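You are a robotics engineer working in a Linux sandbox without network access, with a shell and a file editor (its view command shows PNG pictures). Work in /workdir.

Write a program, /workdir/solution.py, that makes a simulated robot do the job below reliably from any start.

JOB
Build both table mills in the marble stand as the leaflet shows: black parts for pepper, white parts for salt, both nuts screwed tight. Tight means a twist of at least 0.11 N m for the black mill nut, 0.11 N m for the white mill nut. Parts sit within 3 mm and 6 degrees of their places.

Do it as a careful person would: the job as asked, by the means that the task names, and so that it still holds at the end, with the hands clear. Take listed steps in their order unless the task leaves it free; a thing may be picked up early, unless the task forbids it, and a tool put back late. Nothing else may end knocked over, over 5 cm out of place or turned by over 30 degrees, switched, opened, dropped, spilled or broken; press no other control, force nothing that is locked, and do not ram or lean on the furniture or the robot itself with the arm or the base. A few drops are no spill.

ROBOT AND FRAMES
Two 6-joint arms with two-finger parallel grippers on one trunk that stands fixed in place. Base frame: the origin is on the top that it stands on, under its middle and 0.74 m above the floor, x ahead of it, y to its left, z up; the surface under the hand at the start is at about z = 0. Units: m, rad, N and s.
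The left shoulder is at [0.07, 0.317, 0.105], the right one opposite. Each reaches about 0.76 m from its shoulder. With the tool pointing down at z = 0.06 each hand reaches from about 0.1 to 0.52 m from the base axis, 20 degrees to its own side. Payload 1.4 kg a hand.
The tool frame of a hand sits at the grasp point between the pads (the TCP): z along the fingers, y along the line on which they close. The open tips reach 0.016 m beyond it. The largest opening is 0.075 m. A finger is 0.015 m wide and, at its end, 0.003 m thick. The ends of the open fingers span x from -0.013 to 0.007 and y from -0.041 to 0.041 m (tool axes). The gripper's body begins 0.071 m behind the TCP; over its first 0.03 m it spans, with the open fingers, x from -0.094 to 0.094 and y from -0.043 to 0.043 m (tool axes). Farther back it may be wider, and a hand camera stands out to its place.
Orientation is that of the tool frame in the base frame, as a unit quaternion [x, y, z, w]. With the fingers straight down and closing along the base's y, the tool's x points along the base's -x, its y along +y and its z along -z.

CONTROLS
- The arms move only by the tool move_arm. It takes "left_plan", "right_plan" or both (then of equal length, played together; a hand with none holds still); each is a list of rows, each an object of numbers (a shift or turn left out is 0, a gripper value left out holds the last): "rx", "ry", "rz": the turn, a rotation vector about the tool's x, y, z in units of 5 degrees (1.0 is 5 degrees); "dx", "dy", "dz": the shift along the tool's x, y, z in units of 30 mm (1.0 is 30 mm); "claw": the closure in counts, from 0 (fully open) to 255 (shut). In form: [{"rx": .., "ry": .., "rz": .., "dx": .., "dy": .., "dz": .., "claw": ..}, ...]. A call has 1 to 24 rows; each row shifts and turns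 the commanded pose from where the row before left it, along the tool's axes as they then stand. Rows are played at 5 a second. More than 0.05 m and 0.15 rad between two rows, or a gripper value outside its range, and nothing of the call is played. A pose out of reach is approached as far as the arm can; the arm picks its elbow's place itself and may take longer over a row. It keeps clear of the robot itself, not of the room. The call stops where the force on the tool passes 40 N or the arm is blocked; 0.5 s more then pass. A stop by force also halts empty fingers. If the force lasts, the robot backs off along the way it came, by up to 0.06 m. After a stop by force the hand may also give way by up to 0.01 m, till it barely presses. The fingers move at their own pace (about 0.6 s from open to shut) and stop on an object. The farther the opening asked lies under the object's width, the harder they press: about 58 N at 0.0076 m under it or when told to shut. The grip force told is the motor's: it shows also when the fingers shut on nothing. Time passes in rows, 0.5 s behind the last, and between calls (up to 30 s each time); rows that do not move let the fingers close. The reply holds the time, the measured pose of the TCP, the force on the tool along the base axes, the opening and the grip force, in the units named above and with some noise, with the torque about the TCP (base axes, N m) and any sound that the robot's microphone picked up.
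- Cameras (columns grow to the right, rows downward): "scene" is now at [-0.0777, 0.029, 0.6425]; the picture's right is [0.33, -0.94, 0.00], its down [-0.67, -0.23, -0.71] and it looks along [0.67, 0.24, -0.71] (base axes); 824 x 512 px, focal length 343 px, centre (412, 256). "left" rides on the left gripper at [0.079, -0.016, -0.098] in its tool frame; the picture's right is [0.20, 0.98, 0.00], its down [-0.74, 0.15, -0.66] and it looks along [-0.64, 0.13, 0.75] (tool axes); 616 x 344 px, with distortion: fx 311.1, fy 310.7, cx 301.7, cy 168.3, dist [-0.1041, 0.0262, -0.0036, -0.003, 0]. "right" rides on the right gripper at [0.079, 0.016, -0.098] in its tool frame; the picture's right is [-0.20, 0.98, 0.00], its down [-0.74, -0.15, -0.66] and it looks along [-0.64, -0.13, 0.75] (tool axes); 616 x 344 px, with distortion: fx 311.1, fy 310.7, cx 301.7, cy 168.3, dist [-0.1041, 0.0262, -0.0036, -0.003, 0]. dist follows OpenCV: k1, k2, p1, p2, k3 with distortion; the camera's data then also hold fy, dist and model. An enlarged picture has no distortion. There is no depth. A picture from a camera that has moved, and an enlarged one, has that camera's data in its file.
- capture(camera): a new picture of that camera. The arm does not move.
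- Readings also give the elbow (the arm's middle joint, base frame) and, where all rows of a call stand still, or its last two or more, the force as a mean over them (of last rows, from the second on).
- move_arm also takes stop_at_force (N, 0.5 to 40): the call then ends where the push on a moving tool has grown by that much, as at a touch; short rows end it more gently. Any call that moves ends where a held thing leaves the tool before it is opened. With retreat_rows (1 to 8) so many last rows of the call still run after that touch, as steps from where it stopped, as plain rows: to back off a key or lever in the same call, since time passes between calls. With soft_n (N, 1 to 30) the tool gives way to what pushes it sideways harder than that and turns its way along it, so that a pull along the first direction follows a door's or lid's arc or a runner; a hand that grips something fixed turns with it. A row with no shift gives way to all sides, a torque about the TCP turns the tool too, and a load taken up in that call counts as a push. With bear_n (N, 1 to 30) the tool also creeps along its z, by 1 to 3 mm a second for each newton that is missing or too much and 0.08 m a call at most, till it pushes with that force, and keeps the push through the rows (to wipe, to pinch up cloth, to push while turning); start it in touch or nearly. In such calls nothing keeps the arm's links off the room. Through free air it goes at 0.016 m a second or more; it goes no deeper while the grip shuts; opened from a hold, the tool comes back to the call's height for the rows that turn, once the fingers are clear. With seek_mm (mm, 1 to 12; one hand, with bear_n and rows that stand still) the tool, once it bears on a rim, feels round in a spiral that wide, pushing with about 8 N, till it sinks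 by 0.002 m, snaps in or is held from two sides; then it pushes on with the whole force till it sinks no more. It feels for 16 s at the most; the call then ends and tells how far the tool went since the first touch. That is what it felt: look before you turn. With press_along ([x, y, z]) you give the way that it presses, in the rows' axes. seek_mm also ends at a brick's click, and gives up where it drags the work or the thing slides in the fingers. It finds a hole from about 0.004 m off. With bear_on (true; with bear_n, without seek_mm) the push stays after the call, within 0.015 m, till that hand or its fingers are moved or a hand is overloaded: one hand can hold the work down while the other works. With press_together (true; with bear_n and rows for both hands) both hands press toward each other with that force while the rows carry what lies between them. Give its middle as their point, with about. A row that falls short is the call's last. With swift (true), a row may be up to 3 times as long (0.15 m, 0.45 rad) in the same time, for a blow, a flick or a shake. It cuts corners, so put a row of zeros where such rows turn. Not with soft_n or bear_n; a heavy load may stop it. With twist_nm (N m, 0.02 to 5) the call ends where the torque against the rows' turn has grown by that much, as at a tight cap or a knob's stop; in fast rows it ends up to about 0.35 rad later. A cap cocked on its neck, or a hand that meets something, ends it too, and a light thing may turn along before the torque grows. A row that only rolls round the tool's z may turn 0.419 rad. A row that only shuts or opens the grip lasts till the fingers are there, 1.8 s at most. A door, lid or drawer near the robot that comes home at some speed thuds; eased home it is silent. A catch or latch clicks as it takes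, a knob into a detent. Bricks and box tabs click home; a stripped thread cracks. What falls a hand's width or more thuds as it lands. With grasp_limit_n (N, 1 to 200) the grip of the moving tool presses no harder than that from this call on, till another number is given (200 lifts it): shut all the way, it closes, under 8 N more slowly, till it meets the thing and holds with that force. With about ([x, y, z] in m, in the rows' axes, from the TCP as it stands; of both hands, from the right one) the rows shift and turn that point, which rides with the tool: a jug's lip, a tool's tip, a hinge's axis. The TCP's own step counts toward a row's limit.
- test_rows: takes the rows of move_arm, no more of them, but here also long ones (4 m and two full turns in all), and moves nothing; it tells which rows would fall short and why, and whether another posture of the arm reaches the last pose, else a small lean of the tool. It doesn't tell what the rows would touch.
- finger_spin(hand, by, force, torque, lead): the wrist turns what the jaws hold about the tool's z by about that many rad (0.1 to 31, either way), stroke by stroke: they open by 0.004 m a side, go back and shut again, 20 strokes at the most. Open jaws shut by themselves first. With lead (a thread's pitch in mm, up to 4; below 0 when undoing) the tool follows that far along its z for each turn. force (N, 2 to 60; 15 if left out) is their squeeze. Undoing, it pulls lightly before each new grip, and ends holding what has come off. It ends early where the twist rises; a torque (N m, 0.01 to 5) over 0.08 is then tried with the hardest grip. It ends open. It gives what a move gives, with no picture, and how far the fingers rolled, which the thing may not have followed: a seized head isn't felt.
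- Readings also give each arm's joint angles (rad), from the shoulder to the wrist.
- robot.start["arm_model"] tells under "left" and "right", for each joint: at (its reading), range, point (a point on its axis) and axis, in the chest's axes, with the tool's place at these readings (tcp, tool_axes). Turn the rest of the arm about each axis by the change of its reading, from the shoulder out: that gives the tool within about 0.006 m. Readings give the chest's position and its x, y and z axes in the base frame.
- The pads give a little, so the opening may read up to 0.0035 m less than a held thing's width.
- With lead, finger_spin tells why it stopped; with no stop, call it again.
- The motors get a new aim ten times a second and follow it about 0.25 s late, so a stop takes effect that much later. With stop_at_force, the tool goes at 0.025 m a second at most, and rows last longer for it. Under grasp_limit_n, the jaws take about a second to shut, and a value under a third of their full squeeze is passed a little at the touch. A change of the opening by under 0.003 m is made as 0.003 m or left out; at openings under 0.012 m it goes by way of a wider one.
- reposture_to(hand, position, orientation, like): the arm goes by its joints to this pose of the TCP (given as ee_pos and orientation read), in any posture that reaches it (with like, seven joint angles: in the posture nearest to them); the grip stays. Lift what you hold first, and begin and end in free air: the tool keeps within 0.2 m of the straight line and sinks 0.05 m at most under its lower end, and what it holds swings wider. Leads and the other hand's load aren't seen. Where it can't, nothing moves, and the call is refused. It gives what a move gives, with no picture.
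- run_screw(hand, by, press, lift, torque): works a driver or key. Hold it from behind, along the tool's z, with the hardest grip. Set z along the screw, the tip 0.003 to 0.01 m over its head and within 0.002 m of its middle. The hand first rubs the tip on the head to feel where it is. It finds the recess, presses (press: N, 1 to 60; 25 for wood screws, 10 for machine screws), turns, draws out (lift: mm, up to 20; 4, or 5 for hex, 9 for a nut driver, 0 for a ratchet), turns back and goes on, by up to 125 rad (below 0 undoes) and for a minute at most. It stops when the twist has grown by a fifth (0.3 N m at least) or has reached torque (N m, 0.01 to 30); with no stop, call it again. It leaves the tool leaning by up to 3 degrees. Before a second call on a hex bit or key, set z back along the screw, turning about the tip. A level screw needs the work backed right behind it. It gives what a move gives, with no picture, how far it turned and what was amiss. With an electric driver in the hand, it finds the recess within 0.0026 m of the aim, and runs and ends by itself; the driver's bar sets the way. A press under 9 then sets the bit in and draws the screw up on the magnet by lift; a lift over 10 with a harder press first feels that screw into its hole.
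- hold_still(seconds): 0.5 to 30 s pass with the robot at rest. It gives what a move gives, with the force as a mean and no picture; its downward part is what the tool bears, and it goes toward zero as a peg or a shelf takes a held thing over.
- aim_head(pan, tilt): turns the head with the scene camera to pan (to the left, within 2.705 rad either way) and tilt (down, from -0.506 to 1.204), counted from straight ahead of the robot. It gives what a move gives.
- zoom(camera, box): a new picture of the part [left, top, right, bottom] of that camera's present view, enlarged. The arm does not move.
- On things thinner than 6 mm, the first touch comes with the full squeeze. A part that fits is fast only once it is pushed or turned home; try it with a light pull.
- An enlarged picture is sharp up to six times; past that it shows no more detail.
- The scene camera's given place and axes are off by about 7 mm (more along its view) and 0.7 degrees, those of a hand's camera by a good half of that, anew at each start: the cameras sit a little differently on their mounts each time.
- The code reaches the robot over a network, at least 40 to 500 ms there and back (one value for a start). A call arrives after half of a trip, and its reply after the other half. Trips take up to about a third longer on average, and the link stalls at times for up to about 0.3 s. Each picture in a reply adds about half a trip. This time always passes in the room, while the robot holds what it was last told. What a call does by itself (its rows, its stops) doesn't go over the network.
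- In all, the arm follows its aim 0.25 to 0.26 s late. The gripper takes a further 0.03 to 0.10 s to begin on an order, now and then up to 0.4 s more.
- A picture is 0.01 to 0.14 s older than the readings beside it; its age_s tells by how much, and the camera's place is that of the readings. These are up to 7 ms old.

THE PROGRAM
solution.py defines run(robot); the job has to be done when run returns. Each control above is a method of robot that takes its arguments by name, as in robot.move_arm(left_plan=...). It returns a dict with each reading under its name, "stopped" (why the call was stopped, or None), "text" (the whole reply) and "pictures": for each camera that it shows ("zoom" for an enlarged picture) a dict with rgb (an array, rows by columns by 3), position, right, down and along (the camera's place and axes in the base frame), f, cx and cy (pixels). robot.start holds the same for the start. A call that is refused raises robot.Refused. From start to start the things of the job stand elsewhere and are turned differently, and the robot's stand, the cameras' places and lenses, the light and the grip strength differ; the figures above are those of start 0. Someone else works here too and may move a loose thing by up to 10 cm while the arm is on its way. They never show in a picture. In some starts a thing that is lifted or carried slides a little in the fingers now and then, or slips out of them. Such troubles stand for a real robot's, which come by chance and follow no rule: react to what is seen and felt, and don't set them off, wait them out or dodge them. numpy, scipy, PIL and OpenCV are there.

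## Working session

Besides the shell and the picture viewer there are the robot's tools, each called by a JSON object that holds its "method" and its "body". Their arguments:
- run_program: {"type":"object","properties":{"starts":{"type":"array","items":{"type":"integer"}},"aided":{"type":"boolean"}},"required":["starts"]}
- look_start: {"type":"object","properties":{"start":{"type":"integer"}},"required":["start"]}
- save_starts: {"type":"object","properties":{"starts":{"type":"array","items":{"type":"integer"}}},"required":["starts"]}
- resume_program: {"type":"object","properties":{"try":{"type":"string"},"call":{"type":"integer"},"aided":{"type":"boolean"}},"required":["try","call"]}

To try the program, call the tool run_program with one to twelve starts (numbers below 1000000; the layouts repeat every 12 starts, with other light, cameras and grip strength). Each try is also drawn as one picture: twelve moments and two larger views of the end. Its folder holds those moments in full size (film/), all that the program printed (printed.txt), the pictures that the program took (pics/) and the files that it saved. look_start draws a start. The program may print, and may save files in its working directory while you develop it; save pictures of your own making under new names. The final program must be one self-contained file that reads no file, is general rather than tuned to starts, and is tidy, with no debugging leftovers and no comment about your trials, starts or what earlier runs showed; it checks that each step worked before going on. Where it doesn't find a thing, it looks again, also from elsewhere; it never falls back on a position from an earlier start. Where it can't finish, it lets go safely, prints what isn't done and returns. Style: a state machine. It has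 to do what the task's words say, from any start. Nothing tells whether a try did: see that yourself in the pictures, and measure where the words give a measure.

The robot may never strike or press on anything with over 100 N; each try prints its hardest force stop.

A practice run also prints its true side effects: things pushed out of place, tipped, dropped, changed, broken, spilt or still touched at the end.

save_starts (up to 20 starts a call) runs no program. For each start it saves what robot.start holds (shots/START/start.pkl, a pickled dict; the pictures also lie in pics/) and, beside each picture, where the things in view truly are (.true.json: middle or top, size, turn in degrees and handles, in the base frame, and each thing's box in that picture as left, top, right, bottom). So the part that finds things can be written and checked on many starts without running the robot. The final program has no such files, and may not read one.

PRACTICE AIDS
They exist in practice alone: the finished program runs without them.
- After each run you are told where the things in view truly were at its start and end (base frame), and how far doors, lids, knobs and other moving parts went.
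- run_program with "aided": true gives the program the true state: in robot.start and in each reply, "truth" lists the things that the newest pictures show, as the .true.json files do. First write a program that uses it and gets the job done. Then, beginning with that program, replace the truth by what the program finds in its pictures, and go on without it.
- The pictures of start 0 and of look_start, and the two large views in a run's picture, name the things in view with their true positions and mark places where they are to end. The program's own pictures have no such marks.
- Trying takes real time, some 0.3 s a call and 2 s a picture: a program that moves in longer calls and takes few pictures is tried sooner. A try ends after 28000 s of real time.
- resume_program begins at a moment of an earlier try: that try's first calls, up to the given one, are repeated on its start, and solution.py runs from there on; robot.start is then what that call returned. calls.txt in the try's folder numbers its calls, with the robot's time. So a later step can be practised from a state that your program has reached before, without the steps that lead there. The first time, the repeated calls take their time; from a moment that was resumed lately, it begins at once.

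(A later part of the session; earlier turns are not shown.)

```bash
cd /workdir/dev; cat p2_vision.py
```

```text
# ---------------------------------------------------------------------------------- pictures

def disc(radius):
    return cv2.getStructuringElement(cv2.MORPH_ELLIPSE, (2 * radius + 1,) * 2)


class View:
    """An undistorted picture with its camera."""

    BINS = 8
    CHANNELS = np.float32([[0.33, 0.34, 0.33], [0.7, 0.0, -0.7], [-0.4, 0.8, -0.4]])

    def __init__(self, picture):
        self.rgb = np.asarray(picture["rgb"], np.float32)
        self.size = vec(self.rgb.shape[1], self.rgb.shape[0])
        self.eye = np.array(picture["position"], float)
        self.axes = np.array([picture[k] for k in ("right", "down", "along")], float)
        self.f = float(picture["f"])
        self.centre = vec(picture["cx"], picture["cy"]) - 0.5
        self._cache = {}

    def forget(self):
        """Frees the memory of the maps that were worked out."""
        self._cache.clear()

    def project(self, points):
        c = (np.asarray(points) - self.eye) @ self.axes.T
        return self.centre + self.f * c[..., :2] / np.maximum(c[..., 2:], 1e-3)

    def depth(self, points):
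        return (np.asarray(points) - self.eye) @ self.axes[2]

    def ray(self, pixels):
        xy = (np.asarray(pixels) - self.centre) / self.f
        return xy @ self.axes[:2] + self.axes[2]

    def on_plane(self, pixels, z=0.0):
        ray = self.ray(pixels)
        return self.eye + ray * (z - self.eye[2]) / np.minimum(ray[..., 2:], -1e-3)

    def holds(self, pixels, border=3):
        return np.all((pixels > border) & (pixels < self.size - 1 - border), axis=-1)

    @staticmethod
    def sample(image, pixels):
        """The image's values at pixels of any array shape."""
        flat = np.asarray(pixels, np.float32).reshape(-1, 2)
        grid = np.zeros((len(flat) // 1024 + 1, 1024, 2), np.float32)
        grid.reshape(-1, 2)[:len(flat)] = flat
        values = cv2.remap(image, grid, None, cv2.INTER_LINEAR, borderMode=cv2.BORDER_REPLICATE)
        return values.reshape((-1,) + image.shape[2:])[:len(flat)].reshape(pixels.shape[:-1] + image.shape[2:])

    def cover(self, shape, pose, grow=0):
        """A mask of the pixels that a solid covers."""
        mask = np.zeros(self.rgb.shape[:2], np.uint8)
        for corners in pose.point(shape.hulls):
            cv2.fillConvexPoly(mask, cv2.convexHull(np.round(self.project(corners)).astype(np.int32)), 1)
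        return cv2.dilate(mask, disc(grow))

    def slopes(self, blur):
        """Slopes of brightness and colour along columns and rows, in units of the picture's grain."""
        if ("slopes", blur) not in self._cache:
            smooth = cv2.GaussianBlur(cv2.transform(self.rgb, self.CHANNELS), (0, 0), blur)
            gx, gy = (cv2.Sobel(smooth, cv2.CV_32F, *order, ksize=1, scale=0.5) for order in ((1, 0), (0, 1)))
            grain = np.percentile(np.abs(gx[::7, ::7]), 40, axis=(0, 1)) * 1.9
            scale = np.diag(1 / np.maximum(grain, 0.3 / blur))
            self._cache["slopes", blur] = cv2.transform(gx, scale), cv2.transform(gy, scale)
        return self._cache["slopes", blur]

    @staticmethod
    def edge_worth(across, along):
        """0 to 1: how surely slopes across and along a line mean an edge on that line."""
        strength = np.maximum(norm(across) - 0.8 * norm(along), 0.0)
        return strength ** 2 / (strength ** 2 + 9.0)

    def edge_maps(self):
        """For each direction of the normal, a half-size map of the edges' worth."""
        if "maps" not in self._cache:
            gx, gy = (g[::2, ::2].copy() for g in self.slopes(1.6))
            angles = np.float32(np.arange(self.BINS) * np.pi / self.BINS)
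            worth = [self.edge_worth(gx * c + gy * s, gy * c - gx * s).astype(np.float32)
                     for c, s in zip(np.cos(angles), np.sin(angles))]
            self._cache["maps"] = [cv2.GaussianBlur(w, (0, 0), 0.7) for w in worth]
        return self._cache["maps"]

    def detail(self):
        """A map, from 0 to 3, of fine detail; seen from near, the wood has none."""
        if "detail" not in self._cache:
            fine, coarse = (cv2.GaussianBlur(self.rgb.mean(axis=2), (0, 0), blur) for blur in (0.9, 2.0))
            detail = np.abs(fine - coarse)
            self._cache["detail"] = np.clip(detail / (np.percentile(detail, 60) + 1e-3) - 3, 0, 3)
        return self._cache["detail"]

    def edge_profiles(self, pixels, normals, offsets, blur):
        """The worth of an edge at each offset along each normal."""
        tangents = normals[:, ::-1] * (-1, 1)
        spots = (pixels[:, None, None] + normals[:, None, None] * offsets[None, :, None, None]
                 + tangents[:, None, None] * vec(-2.5, 0.0, 2.5)[None, None, :, None])
        gx, gy = (self.sample(g, spots).mean(axis=2) for g in self.slopes(blur))
        nx, ny = normals[:, :1, None], normals[:, 1:, None]
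        across, along = gx * nx + gy * ny, gy * nx - gx * ny
        return self.edge_worth(across, along), norm(across)


# ---------------------------------------------------------------------------------- shapes

def circle(x, y, z, radius):
    return [(x + radius * np.cos(t), y + radius * np.sin(t), z) for t in np.linspace(0, 2 * np.pi, 41)]


class Turned:
    """A solid of revolution about its z. Its outlines are lists of (radius, height) in mm.

    `walls` give a silhouette, `rims` show as circles; each ends with a weight, below 0 where no edge should be.
    `section` is a list of polygons of the solid, for what it hides. `drums` (radius, bottom, top) enclose it.
    The band `face` (bottom, top, radius) shows its colour.
    """

    CELL = 0.25 * MM

    def __init__(self, section, walls, rims, drums=None, face=None, reversible=False):
        self.section, self.walls, self.rims, self.reversible = section, walls, rims, reversible
        self.radius, self.height = np.vstack(section).max(axis=0) * MM
        self.drums = drums or [(self.radius / MM, 0, self.height / MM)]
        self.face = vec(*face) * MM if face else vec(0.3 * self.height, 0.97 * self.height, 0.85 * self.radius)
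        self.hulls = np.array([circle(0, 0, z0, r)[::2] + circle(0, 0, z1, r)[::2] for r, z0, z1 in self.drums]) * MM
        self.corners = self.hulls.reshape(-1, 3)
        solid = np.zeros((int(self.height / self.CELL) + 4, int(self.radius / self.CELL) + 4), np.uint8)
        for polygon in section:
            cv2.fillPoly(solid, [np.round(np.array(polygon) * MM / self.CELL + (0, 1)).astype(np.int32)], 1)
        self.solid = cv2.erode(solid, np.ones((5, 5), np.uint8)) > 0

    def topped(self, other, lift):
        """This solid with another one on its axis, `lift` higher."""
        dz = lift / MM
        return Turned(self.section + [[(r, z + dz) for r, z in polygon] for polygon in other.section],
                      self.walls + [(r0, z0 + dz, r1, z1 + dz, w) for r0, z0, r1, z1, w in other.walls],
                      self.rims + [(r, z + dz, w) for r, z, w in other.rims],
                      self.drums + [(r, z0 + dz, z1 + dz) for r, z0, z1 in other.drums])

    def width_at(self, height):
        return 2 * MM * min(self.drums, key=lambda drum: max(drum[1] - height / MM, height / MM - drum[2]))[0]

    def gap(self, pose, points):
        """How far the points lie outside."""
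        local = pose.local(points)
        r, z0, z1 = np.transpose(self.drums) * MM
        out, z = norm(local[..., None, :2]) - r, local[..., 2:]
        over = np.maximum(z0 - z, z - z1)
        return (np.hypot(np.maximum(out, 0), np.maximum(over, 0)) + np.minimum(np.maximum(out, over), 0)).min(axis=-1)

    def hides(self, pose, points, eye):
        """Which of the points this solid hides from the eye."""
        start = pose.local(points)
        ray = unit(pose.local(eye) - start)
        flat = np.maximum(norm(ray[:, :2]), 1e-3)
        nearest = -np.sum(start[:, :2] * ray[:, :2], axis=1) / flat ** 2
        off_axis = norm(start[:, :2] + ray[:, :2] * nearest[:, None])
        inside = np.sqrt(np.maximum(self.radius ** 2 - off_axis ** 2, 0)) / flat
        ends = np.sort((vec(0, self.height) - start[:, 2:]) / (ray[:, 2:] + 1e-9), axis=1)
        enters = np.maximum(np.maximum(nearest - inside, ends[:, 0]), 0)
        leaves = np.minimum(np.minimum(nearest + inside, ends[:, 1]), norm(pose.local(eye) - start))
        steps = np.linspace(enters, np.maximum(leaves, enters), 64, axis=1)
        x, y, z = (start[:, k, None] + ray[:, k, None] * steps for k in range(3))
        column = np.minimum(np.sqrt(x * x + y * y) / self.CELL, self.solid.shape[1] - 1)
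        row = np.clip(z / self.CELL + 1.5, 0, self.solid.shape[0] - 1)
        return self.solid[row.astype(int), column.astype(int)].any(axis=1)

    def edges(self, pose, eye, spacing):
        """Points on the edges that the eye sees, with their directions and weights."""
        seen_from = pose.local(eye)
        distance, facing = np.hypot(*seen_from[:2]) + 1e-9, bearing(seen_from)
        lines = []
        for r, z, weight in self.rims:
            t = np.linspace(0, 2 * np.pi, max(12, int(2 * np.pi * r * MM / spacing)), endpoint=False)
            c, s = np.cos(t), np.sin(t)
            lines.append((np.c_[r * c, r * s, z + 0 * t] * MM, np.c_[-s, c, 0 * t], weight))
        for r0, z0, r1, z1, weight in self.walls:
            cosine = (r0 * MM + (r1 - r0) / (z1 - z0) * (seen_from[2] - z0 * MM)) / distance
            if abs(cosine) < 1:
                count = max(2, int(abs(z1 - z0) * MM / spacing))
                t = (np.arange(count)[:, None] + 0.5) / count
                for side in (-1, 1):
                    out = level(facing + side * np.arccos(cosine))
                    a, b = (out * r0 + UP * z0) * MM, (out * r1 + UP * z1) * MM
                    lines.append((a + (b - a) * t, unit(b - a) + 0 * t, weight))
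        return visible_edges(self, pose, eye, lines)


def drum(radius, height):
    return Turned([[(0, 0), (radius, 0), (radius, height), (0, height)]], [], [])


def visible_edges(shape, pose, eye, lines):
    points = pose.point(np.vstack([line[0] for line in lines]))
    tangents = np.vstack([line[1] for line in lines]) @ pose.R.T
    weights = np.concatenate([np.full(len(line[0]), line[2]) for line in lines])
    shown = ~shape.hides(pose, points, eye)
    return points[shown], tangents[shown], weights[shown]


class Block:
    """A convex solid, given by its corners, with `lines` (corners, weight) that show as edges; all in mm."""

    def __init__(self, corners, lines=()):
        self.corners = np.array(corners, float) * MM
        self.hulls = self.corners[None]
        self.lines = [(np.array(line, float) * MM, weight) for line, weight in lines]
        self.planes = np.unique(ConvexHull(self.corners).equations.round(6), axis=0)
        self.radius, self.height = norm(self.corners[:, :2]).max(), self.corners[:, 2].max()

    @staticmethod
    def slab(length, width, height, lines=()):
        ring = [(x * length / 2, y * width / 2) for x, y in ((-1, -1), (1, -1), (1, 1), (-1, 1), (-1, -1))]
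        top, foot = ([(x, y, z) for x, y in ring] for z in (height, 0))
        return Block(top + foot, [(top, 1.0), (foot, 0.3), *lines])

    def gap(self, pose, points):
        """How far the points lie outside, at the least."""
        return (pose.local(points) @ self.planes[:, :3].T + self.planes[:, 3]).max(axis=-1)

    def hides(self, pose, points, eye):
        start = pose.local(points)
        outside = start @ self.planes[:, :3].T + self.planes[:, 3] + 0.2 * MM
        closing = (pose.local(eye) - start) @ self.planes[:, :3].T
        crossing = -outside / np.where(np.abs(closing) < 1e-12, 1e-12, closing)
        enters = np.where(closing < 0, crossing, 0.0).max(axis=1)
        leaves = np.where(closing >= 0, crossing, 1.0).min(axis=1)
        return enters < leaves

    def edges(self, pose, eye, spacing):
        lines = []
        for corners, weight in self.lines:
            for a, b in zip(corners, corners[1:]):
                count = max(1, int(norm(b - a) / spacing))
                t = (np.arange(count)[:, None] + 0.5) / count
                lines.append((a + (b - a) * t, unit(b - a) + 0 * t, weight))
        return visible_edges(self, pose, eye, lines)


class Balls:
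    """A solid made of balls."""

    AROUND = unit(np.array([way for way in itertools.product((-1.0, 0.0, 1.0), repeat=3) if any(way)]))

    def __init__(self, centres, radii):
        self.centres, self.radii = centres, radii
        self.hulls = centres[:, None] + radii[:, None, None] * self.AROUND
        self.corners = self.hulls.reshape(-1, 3)

    def gap(self, pose, points):
        return (cdist(pose.local(points), self.centres) - self.radii).min(axis=1)

    @staticmethod
    def cover(centres, radii, points, eye):
        ray, toward = eye - points, centres - points[:, None]
        share = np.clip(np.sum(toward * ray[:, None], axis=-1) / np.sum(ray * ray, axis=-1)[:, None], 0, 1)
        return (norm(toward - share[..., None] * ray[:, None]) < radii).any(axis=1)

    def hides(self, pose, points, eye):
        return self.cover(self.centres, self.radii, pose.local(points), pose.local(eye))


class Group:
    """Several (shape, pose) pairs as one rigid shape, for fitting; it counts as having the first one's size."""

    def __init__(self, members):
        self.members, self.radius, self.height = members, members[0][0].radius, members[0][0].height
        self.corners = np.vstack([pose.point(shape.corners) for shape, pose in members])

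    def edges(self, pose, eye, spacing):
        members, found = [(shape, pose * place) for shape, place in self.members], []
        for shape, place in members:
            edges = shape.edges(place, eye, spacing)
            for other, where in members:
                if where is not place and other.height > 0.02:
                    shown = ~other.hides(where, edges[0], eye)
                    edges = [values[shown] for values in edges]
            found.append(edges)
        return [np.concatenate(values) for values in zip(*found)]


def any_hides(solids, points, eye):
    """Which of the points any of these (shape, pose) pairs hides from the eye."""
    return np.any([np.zeros(len(points))] + [shape.hides(pose, points, eye) for shape, pose in solids], axis=0)


def fingertips(opening):
    """The outlines of both fingertips as the hand's own camera sees them, in the tool's frame."""
    back = [(6, 2.9, 15.5), (6.6, 3.8, 9.6), (7.2, 4.5, 2.6), (8, 5.1, -5.4), (8, 8.4, -17.4)]
    pad = [(5.4, 0.15, 15), (-4.5, 0.15, 15), (-13.3, 0.15, 4.6), (-26, 0.15, -11.4)]
    lines = [([(x, side * (opening / MM / 2 + y), z) for x, y, z in line], 1.0)
             for side in (-1, 1) for line in (back, pad)]
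    return Block(PALM.corners / MM, lines)


def finger(side):
    """One finger as two blocks, in the tool's frame but with its pad on y = 0; the first has its outlines."""
    end = [(-36, -18, 7), (-13.3, 4.6, 4.5), (-5.3, 15.8, 3), (5.8, 15.8, 3), (7.2, 2.6, 4.5), (8.2, -18, 8.5)]
< truncated lines 301-303 >
...      for piece in (end, root)]
    return [Block(faces[0][0] + faces[0][1], [(face, 1.0) for face in faces[0]]), Block(faces[1][0] + faces[1][1])]


FINGERS = {side: finger(side) for side in (-1, 1)}
PALM = Block(list(itertools.product((-95, 12), (-45, 45), (-85, -60))))


def finger_pair(near, opening):
    """The outlines of both fingers' ends, in the tool's frame, as they look from the side `near`."""
    lines = [(line / MM + (0, side * opening / MM / 2, 0), weight) for side in (near, -near)
             for line, weight in FINGERS[side][0].lines]
    return Block(np.vstack([line for line, _ in lines[:2]]), lines[:3])


# The inner ends of the plates that the arms stand on, in the base frame.
PLATES = Block([(x, y, z) for x in (24, 96) for y in (-300, 300) for z in (0, 2)],
               [([(x, side * y, 2) for x, y in ((24, 265), (24, 205), (29, 200), (91, 200), (96, 205), (96, 250))], 1.0)
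                for side in (-1, 1)]
               + [(circle(x, y, 2, 3)[::5], 1.0) for x in (40, 80) for y in (-250, -210, 210, 250)])
# The stand's wells lie along its x; its labels lie toward -y.
WELLS = [vec(x, 0.008, 0.012) for x in (-0.055, 0.055)]
LABELS = [vec(x, -0.037, 0.026) for x in (-0.055, 0.055)]
STAND = Block.slab(210, 100, 26, [(circle(x, 8, 26, 29.3), 1.5) for x in (-55, 55)])
PEGS = [vec(x, 0.0, 0.009) for x in (-0.081, -0.027, 0.027, 0.081)]
BOARD = Block.slab(210, 44, 9)
PEG = Block.slab(5, 5, 11)
SHAPES = {
    "jar": Turned(
        [[(0, 0), (25, 0), (28, 4), (25.7, 88), (25.5, 90), (20.8, 90), (20.8, 100), (19.8, 102), (17.7, 102),
          (17.5, 96), (3, 96), (3, 146.5), (1.8, 148), (0, 148)]],
        [(27.6, 6, 25.4, 84, 0.3), (20.8, 91, 20.7, 100, 1), (3, 97, 3, 139, 1), (2.75, 140, 2.75, 146.3, 2)],
        [(25.5, 90, 1), (25.6, 87.8, 0.4), (19.8, 102, 0.7), (17.7, 102, 0.7), (20.8, 90, 0.3), (17.5, 96, 0.3),
         (27, 1, 0.3), (3.05, 140.2, 2), (1.9, 148, 1)],
        [(28, 0, 90), (21, 90, 102), (3, 102, 148)], (90, 102, 19.5)),
    "spring": Turned(
        [[(4.8, 0), (6.3, 0), (6.3, 16), (4.8, 16)]],
        [(6.2, 1, 6.2, 15, 1)],
        [(6.15, 0.5, 1), (6.15, 15.5, 1), (4.72, 15.8, 0.7), (4.72, 0.2, 0.7)], reversible=True),
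    "ring": Turned(
        [[(13, 0), (16.3, 0), (17, 23), (16.3, 24), (13, 24)]],
        [(16.75, 1, 16.9, 23, 1)],
        [(16.6, 0.4, 1), (16.9, 23.4, 1), (13, 24, 1), (13, 0, 1)], reversible=True),
    "cone": Turned(
        [[(3.6, 0), (8.2, 0), (11.7, 10), (11.7, 19), (9, 20), (3.6, 20)]],
        [(8.65, 0.5, 11.8, 10, 1), (11.8, 10, 11.8, 18.5, 1)],
        [(8.35, 0, 1), (11.8, 10, 0.3), (11.75, 19, 0.7), (3.65, 20, 1.5), (3.65, 0, 1.5)]),
    "crown": Turned(
        [[(22, 0), (25.7, 0), (27, 48), (25.6, 50), (3.7, 50), (3.7, 44), (22, 44)]],
        [(25.7, 1, 27, 47, 1)],
        [(25.5, 0.3, 0.5), (25.7, 50, 1), (26.9, 48, 0.3), (3.7, 50, 3), (22, 0, 0.5)], face=(46, 50, 18)),
    "nut": Turned(
        [[(0, 12), (3.2, 12), (3.2, 0), (12.3, 0), (13, 1), (13, 14.5), (11, 17), (0, 17)]],
        [(13.05, 1, 13.05, 14.5, 1)],
        [(12.6, 0.4, 1), (13.05, 14.5, 0.3), (11.05, 17, 1), (3.2, 0, 1.5)]),
}
JAR_BODY = drum(28, 90).topped(drum(21, 12), 0.09)
SEATS = {"jar": 0.0, "spring": 0.096, "ring": 0.096, "cone": 0.112, "crown": 0.090, "nut": 0.140}


# ---------------------------------------------------------------------------------- fitting

class Fit:
    """Lays a shape's edges onto those of a picture, starting from a guessed pose.

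    `spread` (m) and `tilt` (rad) tell how far off the guess may be: each is one size, one for each
    base axis, or an ellipsoid. `screens` are (shape, pose) pairs that may stand in front. `span`
    limits the edges that count to these heights of the shape. It tilts about its middle, or about
    the height `pivot`.
    """

    SLACKS = (5, 4, 3, 2.2, 1.6, 1.2, 1.0, 1.0)

    def __init__(self, view, shape, guess, spread, tilt=0.05, screens=(), span=None, pivot=None):
        self.view, self.shape, self.guess, self.span = view, shape, guess, span
        outline = shape.edges(guess, view.eye, shape.radius / 3)[0]
        outline = np.vstack([outline, guess.point(shape.corners[::3] * (1.05, 1.05, 1.0))])
        self.screens = [(solid, place) for solid, place in screens if solid.hides(place, outline, view.eye).any()]
        height = np.mean(span) if span else max(shape.height, 0) / 2
        self.pivot_height = height if pivot is None else pivot
        self.pivot, middle = guess.on_axis(self.pivot_height), guess.on_axis(height)
        self.pose, self.score, self.share, self.whole_weight = guess, 0.0, 0.0, 1.0
        self.scale = view.f / max(view.depth(middle), 0.02)
        self.spacing = np.clip(shape.radius * self.scale / 14, 2, 6) / self.scale
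        spread, tilt = (size if np.ndim(size) == 2 else np.eye(3) * size for size in (spread, tilt))
        self.prior = np.linalg.inv(block_diag(spread @ spread, tilt @ tilt))
        sight = unit(middle - view.eye)
        self.deeper = sight / np.sqrt(sight @ self.prior[:3, :3] @ sight)
        to_pixels = self.scale * (view.axes[:2] - np.outer((view.project(middle) - view.centre) / view.f, view.axes[2]))
        self.scatter = to_pixels @ spread @ spread @ to_pixels.T

    def edges(self, pose):
        points, tangents, weights = self.shape.edges(pose, self.view.eye, self.spacing)
        keep = np.ones(len(points), bool)
        if self.span:
            heights = pose.local(points)[:, 2]
            keep &= (heights >= self.span[0]) & (heights <= self.span[1])
        self.whole_weight = weights[keep].clip(0).sum()
        for shape, place in self.screens:
            keep &= ~shape.hides(place, points, self.view.eye)
        return points[keep], tangents[keep], weights[keep]

    def in_picture(self, points, tangents):
        pixels = self.view.project(points)
        run = unit(self.view.project(points + tangents * 1e-4) - pixels)
        return pixels, run[:, ::-1] * (1, -1)

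    def votes(self, guess):
        """A grid of shifts (px) of a guess, and how well the picture bears out each."""
        points, tangents, weights = self.edges(guess)
        reach = int(np.clip(1.25 * np.sqrt(self.scatter.diagonal().max()), 2, 130))
        pixels, normals = self.in_picture(points, tangents)
        bins = np.round(bearing(normals) / np.pi * View.BINS).astype(int) % View.BINS
        maps = [np.pad(m, 2 * reach + 1, constant_values=0.12) for m in self.view.edge_maps()]
        total = np.zeros((2 * reach + 1,) * 2, np.float32)
        near = self.view.holds(pixels, -2 * reach + 2)
        for (x, y), k, weight in zip(np.round(pixels[near] / 2).astype(int) + reach + 1, bins[near], weights[near]):
            total += np.float32(weight) * maps[k][y:y + 2 * reach + 1, x:x + 2 * reach + 1]
        shifts = 2.0 * np.stack(np.meshgrid(*[np.arange(-reach, reach + 1)] * 2), axis=-1)
        return shifts, total / max(weights[near].clip(0).sum(), 1e-6)

    def starts(self, guess, count):
        """The likeliest shifts of a guess across the line of sight."""
        shifts, votes = self.votes(guess)
        total = votes - 0.006 * np.sum(shifts @ np.linalg.inv(self.scatter) * shifts, axis=-1)
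        rows, columns = np.nonzero(total == ndimage.maximum_filter(total, 5))
        best = np.argsort(-total[rows, columns])[:count]
        return [guess.shifted(shifts[rows[i], columns[i]] @ self.view.axes[:2] / self.scale) for i in best]

    def error(self, pose):
        return np.r_[pose.on_axis(self.pivot_height) - self.pivot, rotvec_of(pose.R @ self.guess.R.T)]

    def strain(self, pose):
        """How far a pose lies from the guess, as a square, in units of the doubt about it."""
        return self.error(pose) @ self.prior @ self.error(pose)

    def refine(self, pose):
        """Draws the edges, round by round, to the picture's edges within a shrinking slack (px)."""
        for round_number, slack in enumerate(self.SLACKS):
            if round_number % 3 == 0:
                points, tangents, weights = self.edges(pose)
                local, runs = pose.local(points), tangents @ pose.R
            points = pose.point(local)
            pixels, normals = self.in_picture(points, runs @ pose.R.T)
            offsets = np.linspace(-2.5, 2.5, 21) * slack
            worth, strength = self.view.edge_profiles(pixels, normals, offsets, 1.6 if slack > 2 else 1.1)
            crest = (strength / (ndimage.maximum_filter1d(strength, int(8 / slack) * 2 + 1, axis=1) + 1e-6)) ** 6
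            belief = worth * crest * np.exp(-0.5 * (offsets / slack) ** 2)
            mass = belief.sum(axis=1) + 1e-9
            misses = belief @ offsets / mass
            trust = belief.max(axis=1)
            trust = weights.clip(0) * self.view.holds(pixels) * trust / (trust + 0.15) / (6 * (slack ** 2 + 0.5))
            pivot = pose.on_axis(self.pivot_height)
            pull = (self.view.f * normals @ self.view.axes[:2]
                    - np.sum(normals * (pixels - self.view.centre), axis=1)[:, None] * self.view.axes[2])
            pull /= self.view.depth(points)[:, None]
            J = np.c_[pull, np.cross(points - pivot, pull)]
            step = np.linalg.solve(J.T @ (J * trust[:, None]) + self.prior,
                                   1.3 * J.T @ (trust * misses) - self.prior @ self.error(pose))
            pose = pose.turned(step[3:], pivot).shifted(step[:3])
        return pose

    def rate(self, pose):
        """The share of the edges that the picture bears out, and the share that is in view."""
        points, tangents, weights = self.edges(pose)
        pixels, normals = self.in_picture(points, tangents)
        shown = self.view.holds(pixels)
        weight = weights[shown].clip(0).sum()
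        if np.sum(weights[shown] > 0) < 8:
            return 0.0, 0.0
        worth, strength = self.view.edge_profiles(pixels, normals, np.arange(-4.0, 5.0), 1.1)
        worth = worth[:, 3:6].max(axis=1) * (strength[:, 3:6].max(axis=1) / (strength.max(axis=1) + 1e-6)) ** 2
        return max(worth[shown] @ weights[shown] / weight, 0.0), weight / self.whole_weight

    @property
    def evidence(self):
        """The score, raised for a shape that explains much: for choosing among shapes."""
        explained = self.score * self.share * self.whole_weight * self.spacing
        return self.score * min(1.0, 0.4 + self.share) + 0.06 * np.log(explained / 0.1 + 1e-3)

    def detail(self):
        """The picture's fine detail, pixel by pixel, inside the shape's outline."""
        return np.r_[self.view.detail()[self.view.cover(self.shape, self.pose, 2) > 0], 0.0]

    def skin(self):
        """Points of the shape's upper part that the picture shows."""
        low, high, radius = self.shape.face
        points = self.pose.point([p for z in np.linspace(low, high, 5) for p in circle(0, 0, z, radius)[::2]])
        for shape, place in self.screens:
            points = points[~shape.hides(place, points, self.view.eye)]
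        return points if len(points) else self.pose.p[None]

    def paleness(self):
        """How bright the shape is in blue, against what lies around it."""
        around = self.pose.on_axis(self.shape.height / 4) + circle(0, 0, 0, self.shape.radius + 0.025)
        own, other = (self.view.sample(self.view.rgb, self.view.project(points))[:, 2]
                      for points in (self.skin(), around))
        return np.percentile(own, 70) / (np.percentile(other, 60) + 1)

    def warmth(self):
        """How much more red than blue the shape is: about 0 for black and white, toward 1 for red and brass."""
        red, _, blue = self.view.sample(self.view.rgb, self.view.project(self.skin())).T
        return np.median((red - blue) / (red + blue + 20))

    def run(self, tries=3):
        """Searches and refines; with no tries, only refines the guess."""
        points = self.edges(self.guess)[0]
        if len(points) < 8:
            return self
        growth = np.ptp(self.view.project(points + self.deeper) - self.view.project(points), axis=0).max()
        guesses = [self.guess.shifted(k * self.deeper) for k in ((0, -1.3, 1.3) if growth > 8 else (0,))]
        best = -np.inf
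        for start in [start for guess in guesses for start in self.starts(guess, tries)] or [self.guess]:
            pose = self.refine(start)
            score, share = self.rate(pose)
            merit = score * share ** 0.3 - 0.004 * self.strain(pose)
            if merit > best:
                best, self.pose, self.score, self.share = merit, pose, score, share
        return self


class CoilFit(Fit):
    """Fits the free end of a spring that is held over a mill, a (shape, pose) pair.

    From the side its outline is faint and any coil might pass for its end. But the end is full of fine detail, and
    beyond it there are neither detail nor edges.
    """

    SLACKS = Fit.SLACKS[3:]
    END = Turned(SHAPES["spring"].section, [(6.2, 0.3, 6.2, 15, 1)],
                 [(6.15, 0.1, 1), (6.15, 1.5, 1), (6.15, 15.5, 1), (4.72, 15.8, 0.7),
                  (6.15, -1.7, -0.4), (6.15, -3.3, -0.4)])

    def __init__(self, view, mill, guess, spread, tilt, screens):
        super().__init__(view, self.END, guess, spread, tilt, screens)
        end, halo, skin = (view.cover(drum(radius, height), guess * Pose(-UP * sink * MM))
                           for radius, height, sink in ((6, 4.5, 0), (9, 5.5, 3), (6.8, 16, 0.5)))
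        x, y, width, height = cv2.boundingRect(end | halo)
        clear, means = 1 - view.cover(*mill, int(1.2 * MM * self.scale)), []
        for region, counts in ((end, np.ones_like(clear)), (halo > skin, clear)):
            region = np.float32(region[y:y + height, x:x + width])
            detail, area = (cv2.matchTemplate(np.float32(image), region, cv2.TM_CCORR) / region.sum()
                            for image in (counts * view.detail() / 3, counts))
            means.append((detail + 0.045) / (area + 0.15))
        self.contrast, self.corner = means[0] - means[1], vec(x, y)

    def votes(self, guess):
        rows, columns = np.indices(self.contrast.shape)[:, ::2, ::2]
        return np.dstack([columns, rows]) - self.corner, self.contrast[rows, columns]

    def rate(self, pose):
        shift = self.view.project(pose.p[None]) - self.view.project(self.guess.p)
        return (super().rate(pose)[0] + View.sample(self.contrast, self.corner + shift)[0]) / 2, 1.0


def rough_fit(view, shape, guess, screens, height=0.0):
    """Fits a large shape, around this height of it, for a camera that errs most in where it points."""
    middle = guess.on_axis(height)
    sight, fits = middle - view.eye, []
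    spread = lopsided(sight, 0.008, 0.006 + 0.04 * norm(sight))
    for roll in (0.0, -0.045, 0.045):
        if not any(fit.score > 0.7 for fit in fits):
            rolled = guess.turned(unit(sight) * roll, middle)
            fits.append(Fit(view, shape, rolled, spread, 0.05, screens, pivot=height).run(4))
    return max(fits, key=lambda fit: fit.score)
```

```bash
cd /workdir/dev; cat p3_arm.py
```

```text
# ---------------------------------------------------------------------------------- the robot

TIPS = vec(-0.002, 0.0, 0.016)      # the point between the fingertips, in the tool's frame
WIDEST = 0.075


def pointing(yaw, lean, side=0.0):
    """Tool axes that point down, lean by `lean` toward the bearing `yaw` and by `side` to its left; also for arrays."""
    yaw, lean, side = np.broadcast_arrays(yaw, lean, side)
    turns = Rotation.from_euler("yxz", np.c_[-lean.ravel(), side.ravel(), yaw.ravel()]).as_matrix()
    return (turns * vec(-1, 1, -1)).reshape(yaw.shape + (3, 3))


def tips_at(point, R):
    return Pose(point - R @ TIPS, R)


class Chain:
    """An arm's kinematics, for arrays of postures: azimuth, shoulder, elbow, pitch, yaw and roll."""

    UPPER, FORE, FORE_BEND, WRIST = 0.264, 0.2522, 0.2402, 0.074
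    TOOL = vec(0.044, 0.0, 0.1663)
    LOW = vec(-2.5, -1.536, 0.25, -1.536, -1.536, -2.06)
    HIGH = vec(2.5, 2.06, 3.054, 1.536, 1.536, 2.06)

    def __init__(self, side, shift=0.0):
        self.side, self.base = side, vec(0.06, 0.3 * side, 0.0) + shift

    def links(self, q):
        """The tool's place and axes, the joints' places and the direction of the yaw joint."""
        q = np.moveaxis(np.asarray(q), -1, 0)[..., None]
        ahead = np.cos(q[0]) * vec(1, 0, 0) + np.sin(q[0]) * vec(0, 1, 0)

        def tilted(angle):
            return ahead * np.sin(angle) + UP * np.cos(angle)

        shoulder = self.base + 0.02 * ahead + 0.105 * UP
        elbow = shoulder + self.UPPER * tilted(q[1])
        knuckle = elbow + self.FORE * tilted(q[1] + q[2] - self.FORE_BEND)
        link, pin = tilted(q[1] + q[2] + q[3]), tilted(q[1] + q[2] + q[3] - np.pi / 2)
        wrist = knuckle + self.WRIST * link
        z = link * np.cos(q[4]) + np.cross(UP, ahead) * np.sin(q[4])
        x = -pin * np.cos(q[5]) - np.cross(z, pin) * np.sin(q[5])
        R = np.stack([x, np.cross(z, x), z], axis=-1)
        return wrist + R @ self.TOOL, R, (shoulder, elbow, knuckle, wrist), pin

    def outreach(self, q):
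        """How far the wrist is ahead of the arm's upright axis; near that axis the arm swings wildly."""
        wrist = self.links(q)[2][-1] - self.base
        return wrist[..., 0] * np.cos(q[..., 0]) + wrist[..., 1] * np.sin(q[..., 0])

    def solve(self, p, R):
        """The postures for these tool poses, and how far (rad) each lies inside the arm's limits."""
        wrist = p - R @ self.TOOL - self.base
        azimuth, out = bearing(wrist), norm(wrist[..., :2])
        ahead = unit(wrist * vec(1, 1, 0))
        x, z = R[..., 0], R[..., 2]
        tilt = np.arctan2(np.sum(z * ahead, axis=-1), z[..., 2]) % (2 * np.pi)
        yaw = np.arcsin(np.clip(np.sum(z * np.cross(UP, ahead), axis=-1), -1, 1))
        pin = UP * np.sin(tilt)[..., None] - ahead * np.cos(tilt)[..., None]
        roll = np.arctan2(-np.sum(x * np.cross(z, pin), axis=-1), -np.sum(x * pin, axis=-1))
        u, v = out - 0.02 - self.WRIST * np.sin(tilt), wrist[..., 2] - 0.105 - self.WRIST * np.cos(tilt)
        cosine = (u * u + v * v - self.UPPER ** 2 - self.FORE ** 2) / (2 * self.UPPER * self.FORE)
        bend = np.arccos(np.clip(cosine, -1, 1))
        shoulder = np.arctan2(u, v) - np.arctan2(self.FORE * np.sin(bend), self.UPPER + self.FORE * np.cos(bend))
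        elbow = bend + self.FORE_BEND
        q = np.stack([azimuth, shoulder, elbow, tilt - shoulder - elbow, yaw, roll], axis=-1)
        return q, np.minimum(np.minimum(q - self.LOW, self.HIGH - q).min(axis=-1), 4 * (out - 0.05))

    def hand_balls(self, opening):
        """Balls (x, y, z, radius) in the tool's frame that fill the hand; the first 16 are the fingers' ends."""
        finger = [(0, 2, 12, 5), (2, 4, 1, 7), (-12, 3, 0, 8), (0, 7, -15, 10), (-18, 6, -15, 10), (-33, 4, -17, 8),
                  (-4, 13, -35, 15), (-28, 11, -35, 14), (-52, 8, -38, 12), (-4, 15, -55, 17), (-30, 14, -55, 17),
                  (-56, 10, -55, 16), (-81, 6, -57, 14)]
        balls = [(x, side * (opening / MM / 2 + y), z, r) for x, y, z, r in finger for side in (-1, 1)]
        balls += [(x, y, -72, 18) for x in (-80, -55, -30, -4) for y in (-30, 0, 30)]
        balls += [(-44, 0, z, 31) for z in (-100, -130, -160)]
        balls += [(28, 0, -90, 15), (55, -8 * self.side, -95, 15), (86, -18 * self.side, -106, 22)]
        return np.array(balls) * MM

    def balls(self, q, carried):
        """Centres and radii of balls that fill the arm: those `carried` in the tool's frame, then the links'."""
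        p, R, (shoulder, elbow, knuckle, wrist), pin = self.links(q)
        links = [(wrist + 0.04 * pin, 0.037), (wrist + 0.072 * pin, 0.037), (knuckle, 0.048), (elbow, 0.055)]
        links += [(elbow + (knuckle - elbow) * t, 0.048) for t in (0.25, 0.5, 0.75)]
        links += [(shoulder + (elbow - shoulder) * t, 0.042) for t in (0.75, 0.5, 0.25)] + [(shoulder, 0.055)]
        centres = np.concatenate([p[..., None, :] + carried[:, :3] @ np.swapaxes(R, -1, -2),
                                  np.stack([centre for centre, _ in links], axis=-2)], axis=-2)
        return centres, np.r_[carried[:, 3], [radius for _, radius in links]]


class Link:
    """The calls to the robot, and its latest readings."""

    def __init__(self, robot):
        self.robot, self.readings = robot, dict(robot.start)

    def call(self, control, **arguments):
        try:
            reply = getattr(self.robot, control)(**arguments)
        except self.robot.Refused as refusal:
            raise Trouble(f"{control} was refused: {refusal}") from None
        self.readings.update(reply)
        return reply


class Camera:
    """Takes enlarged pictures of chosen spots. `error` is where, by its given place, it sees the base frame."""

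    def __init__(self, link, name):
        self.link, self.name, self.error = link, name, ORIGIN
        self.whole = View(link.call("capture", camera=name)["pictures"][name])

    def nominal(self, points):
        """Where these points would have to be for the first picture to show them as the next one will."""
        return self.error.point(points)

    def mounting_error(self):
        return np.zeros(3)

    def enlarge(self, pixel, times):
        half = self.whole.size / (2 * np.clip(times, 1.0, 6.0))
        middle = np.clip(pixel, half, self.whole.size - half)
        box = [float(v) for v in (*(middle - half), *(middle + half))]
        view = View(self.link.call("zoom", camera=self.name, box=box)["pictures"]["zoom"])
        view.eye, view.axes = self.error.local(view.eye + self.mounting_error()), view.axes @ self.error.R
        return view

    def look(self, points, border):
        """A picture that holds these points and `border` (m) around them."""
        points = self.nominal(np.atleast_2d(points))
        pixels = self.whole.project(points)
        pad = border * self.whole.f / max(self.whole.depth(points).min(), 0.03)
        low, high = pixels.min(axis=0) - pad, pixels.max(axis=0) + pad
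        return self.enlarge((low + high) / 2, (self.whole.size / (high - low)).min())


class HeadCamera(Camera):
    """Looks down on the whole table; the plates under the arms show how far off its given place is."""

    def __init__(self, link):
        link.call("aim_head", pan=0.15, tilt=1.0)
        super().__init__(link, "scene")
        view = self.look(PLATES.corners, 0.03)
        fit = Fit(view, PLATES, ORIGIN, 0.015, vec(0.03, 0.012, 0.025), pivot=view.eye[2]).run(6)
        if fit.score > 0.5:
            self.error = fit.pose


class HandCamera(Camera):
    """Its pictures are placed by the arm's readings and by `shift`, its measured offset on the mount."""

    def __init__(self, arm):
        super().__init__(arm.link, arm.name)
        self.arm, self.first_pose, self.shift, self.trust = arm, arm.pose, np.zeros(3), 0.6
        self.place = arm.pose.local(self.whole.eye)
        self.sight = unit(self.whole.axes[2] - 0.2 * self.whole.axes[1]) @ arm.pose.R

    def nominal(self, points):
        return self.first_pose.point(self.arm.pose.local(super().nominal(points)) - self.shift)

    def mounting_error(self):
        return self.arm.pose.R @ self.shift

    def frames(self, local):
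        """Whether points, given in the tool's frame, show in the picture beyond the fingers."""
        pixels = self.whole.project(self.first_pose.point(local))
        return self.whole.holds(pixels, 30) & (pixels[..., 1] < 0.6 * self.whole.size[1])

    def with_bearings(self, landmarks, screens):
        """A copy, good while the arm stands, whose error is measured by known (shape, pose) pairs if they show."""
        view = self.enlarge(self.whole.size / 2, 1.0)
        middle = Pose(view.on_plane(view.size * (0.5, 0.35)))
        fit = rough_fit(view, Group([(shape, middle.inverse() * pose) for shape, pose in landmarks]), middle, screens)
        camera = copy.copy(self)
        camera.error = fit.pose * middle.inverse() if fit.score > 0.55 else ORIGIN
        return camera

    def true_up(self):
        """Measures the camera's offset by where it sees its own fingertips; the clearest measurement holds."""
        pose = self.arm.pose
        view = self.look(pose.point(vec(0, 0, -0.005)), 0.045)
        fit = Fit(view, fingertips(self.arm.opening), pose, 0.005, 0.005).run(2)
        if fit.score > self.trust:
            self.trust, self.shift = fit.score, self.shift - pose.local(fit.pose.p)


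class Arm:
    """Moves one arm through poses that are given as the readings give them."""

    STEP, TURN = 0.035, 0.13

    def __init__(self, link, name, side):
        self.link, self.name, self.chain = link, name, Chain(side)
        self.camera = HandCamera(self)
        self.load = None        # the Thing in the fingers
        self.grip = self.first_grip = None      # its pose in the tool's frame: now, and as it was taken

    def reading(self, what):
        return np.array(self.link.readings[f"{self.name}_{what}"], float)

    @property
    def pose(self):
        return Pose(self.reading("ee_pos"), Rotation.from_quat(self.reading("orientation")).as_matrix())

    @property
    def opening(self):
        return float(self.reading("gripper_width"))

    @property
    def posture(self):
        return self.chain.solve(self.pose.p, self.pose.R)[0]

    def body(self, shrink=1.0):
        """The arm as it stands, as a (shape, pose) pair."""
        centres, radii = self.chain.balls(self.posture, self.chain.hand_balls(self.opening))
        return Balls(centres, radii * shrink), ORIGIN

    def fingers(self):
        """The fingers as they stand, as (shape, pose) pairs."""
        pose = self.pose
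        return [(block, pose * Pose((0, side * self.opening / 2, 0))) for side in (-1, 1) for block in FINGERS[side]]

    def screens(self, camera):
        """The arm as far as it may hide things from this camera."""
        if camera is not self.camera:
            return [self.body(0.85)]
        centres, radii = self.chain.balls(self.posture, np.zeros((0, 4)))
        return self.fingers() + [(PALM, self.pose), (Balls(centres, 0.85 * radii), ORIGIN)]

    @staticmethod
    def rows(poses):
        rows = []
        for a, b in zip(poses, poses[1:]):
            step = np.r_[a.local(b.p) / 0.03, rotvec_of(a.R.T @ b.R) / np.radians(5)]
            rows.append(dict(zip(("dx", "dy", "dz", "rx", "ry", "rz"), map(float, step))))
        return rows

    @staticmethod
    def claw_row(opening):
        return {"claw": float(np.clip(255 * (1 - opening / WIDEST), 0, 255))}

    def play(self, rows, **options):
        """Plays rows. Tells whether a stop that was asked for ended them; any other stop is a Trouble."""
        options = {name: value for name, value in options.items() if value is not None}
        for first in range(0, len(rows), 24):
            stopped = self.link.call("move_arm", **{f"{self.name}_plan": rows[first:first + 24]}, **options)["stopped"]
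            if stopped and "asked" not in stopped:
                raise Trouble(f"the {self.name} arm {stopped.split(';')[0]}")
            if stopped:
                return True
        return False

    def reaches(self, poses):
        """Whether the robot, which keeps clear of its body by its own rules, would go through these poses."""
        first = self.chain.solve(poses[0].p, poses[0].R)[0]
        lead = [Pose(*self.chain.links(q)[:2]) for q in np.linspace(self.posture, first, 6, endpoint=False)]
        reply = self.link.call("test_rows", **{f"{self.name}_plan": self.rows(lead + poses)})
        short = re.search(r"short: row ([\d, ]+)", reply["text"])
        return not short or max(map(int, re.findall(r"\d+", short.group(1)))) < len(lead)

    def line(self, start, goal, step, turn):
        swing = rotvec_of(goal.R @ start.R.T)
        count = int(max(norm(goal.p - start.p) / step, norm(swing) / turn)) + 1
        return [Pose(start.p + (goal.p - start.p) * t, rot(swing * t) @ start.R) for t in np.linspace(0, 1, count + 1)]

    def slide(self, goal, step=0.015, **options):
        """Moves in a straight line; tells whether a touch stopped it."""
        return self.play(self.rows(self.line(self.pose, goal, step, 0.1)), **options)

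    def settle(self, goal, tolerance=1.0 * MM):
        """Moves in a straight line, and again for what the soft joints left over."""
        for _ in range(3):
            self.slide(goal)
            if norm(self.pose.p - goal.p) < tolerance:
                break
        if norm(self.pose.p - goal.p) > 0.008:
            raise Trouble(f"the {self.name} arm fell short of its goal")

    def sweep(self, postures):
        """Moves evenly from posture to posture, slowly at the ends."""
        poses = [Pose(*self.chain.links(postures[0])[:2])]
        for a, b in zip(postures, postures[1:]):
            p, R = self.chain.links(np.linspace(a, b, 200))[:2]
            turns = Rotation.from_matrix(R[1:] @ np.swapaxes(R[:-1], 1, 2)).magnitude()
            effort = np.r_[0, np.cumsum(np.maximum(norm(np.diff(p, axis=0)) / self.STEP, turns / self.TURN))]
            marks = np.linspace(0, effort[-1], int(effort[-1]) + 2)
            marks = np.sort(np.r_[marks[1:], 0.3 * marks[1], marks[-1] - 0.3 * marks[1]])
            for t in np.interp(marks, effort, np.linspace(0, 1, 200)):
                poses.append(Pose(*self.chain.links(a + (b - a) * t)[:2]))
        self.play(self.rows(poses))

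    def open(self, opening):
        if abs(opening - self.opening) > 0.003:
            self.play([self.claw_row(opening)])

    @staticmethod
    def centred(grip, shape):
        """A part's pose in the tool's frame, drawn to the middle between the fingers."""
        endwise = abs(grip.axis[1]) > 0.7
        held = grip.on_axis(shape.height / 2 if endwise else np.clip(grip.local(TIPS)[2], 0, shape.height))
        squared = grip.axis * ((0, 1, 0) if endwise else (1, 0, 1))
        return grip.turned(turn_onto(grip.axis, squared), held).shifted(vec(0, -held[1], 0))

    def take(self, thing, pose, force):
        """Shuts the fingers on a part that was seen at this pose."""
        grip = self.centred(self.pose.inverse() * pose, thing.shape)
        self.play([self.claw_row(0.0)], grasp_limit_n=force)
        self.load, self.grip, self.first_grip = thing, grip, grip
        if not self.holding():
            self.let_go()
            raise Trouble(f"the {self.name} hand got no hold of the {thing}")

    def review_grip(self, screens=()):
        """Fits the held part, which may have slid or turned between the fingers but cannot have moved through them."""
        shape, across, screens = self.load.shape, self.pose.R[:, 1], self.fingers() + list(screens)

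        def fitted(view, grip, slide, turn):
            guess = self.pose * self.centred(grip, shape)
            spread, tilt = lopsided(across, 0.0008, slide), lopsided(across, turn, 0.015)
            return Fit(view, shape, guess, spread, tilt, screens).run()

        corners = (self.pose * self.grip).point(shape.corners)
        fit = fitted(self.camera.look(corners, 0.008), self.grip, 0.0012, 0.025)
        others = [fitted(fit.view, self.first_grip, 0.004, 0.12)] if fit.score < 0.7 else []
        if max(one.score for one in [fit] + others) < 0.5:
            view = self.camera.look(corners, 0.008 + shape.height / 2)
            grips = [self.first_grip.turned(vec(0, turn, 0), TIPS) for turn in (-0.75, -0.5, -0.25, 0.25, 0.5, 0.75)]
            grips += [self.first_grip.shifted(-UP @ self.pose.R * slide)
                      for slide in (0.008, 0.016, 0.024) if slide < shape.height / 2]
            others += [fitted(view, grip, 0.005, 0.12) for grip in grips]
        moved = [one for one in others if one.score > 0.55 and one.evidence > fit.evidence + 0.1]
        fit = max(moved, key=lambda one: one.evidence, default=fit)
        if fit.score < 0.42:
            return None
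        self.grip = self.pose.inverse() * fit.pose
        return fit

    def holding(self):
        shape, grip = self.load.shape, self.first_grip
        width = shape.height if abs(grip.axis[1]) > 0.7 else shape.width_at(grip.local(TIPS)[2])
        return max(width - 0.0085, 0.0015) < self.opening < width + 0.0012

    def check_load(self):
        if self.load and not self.holding():
            raise Trouble(f"the {self.name} hand has lost its hold of the {self.load}")

    def let_go(self):
        self.open(self.load.opening)
        self.load = None
```

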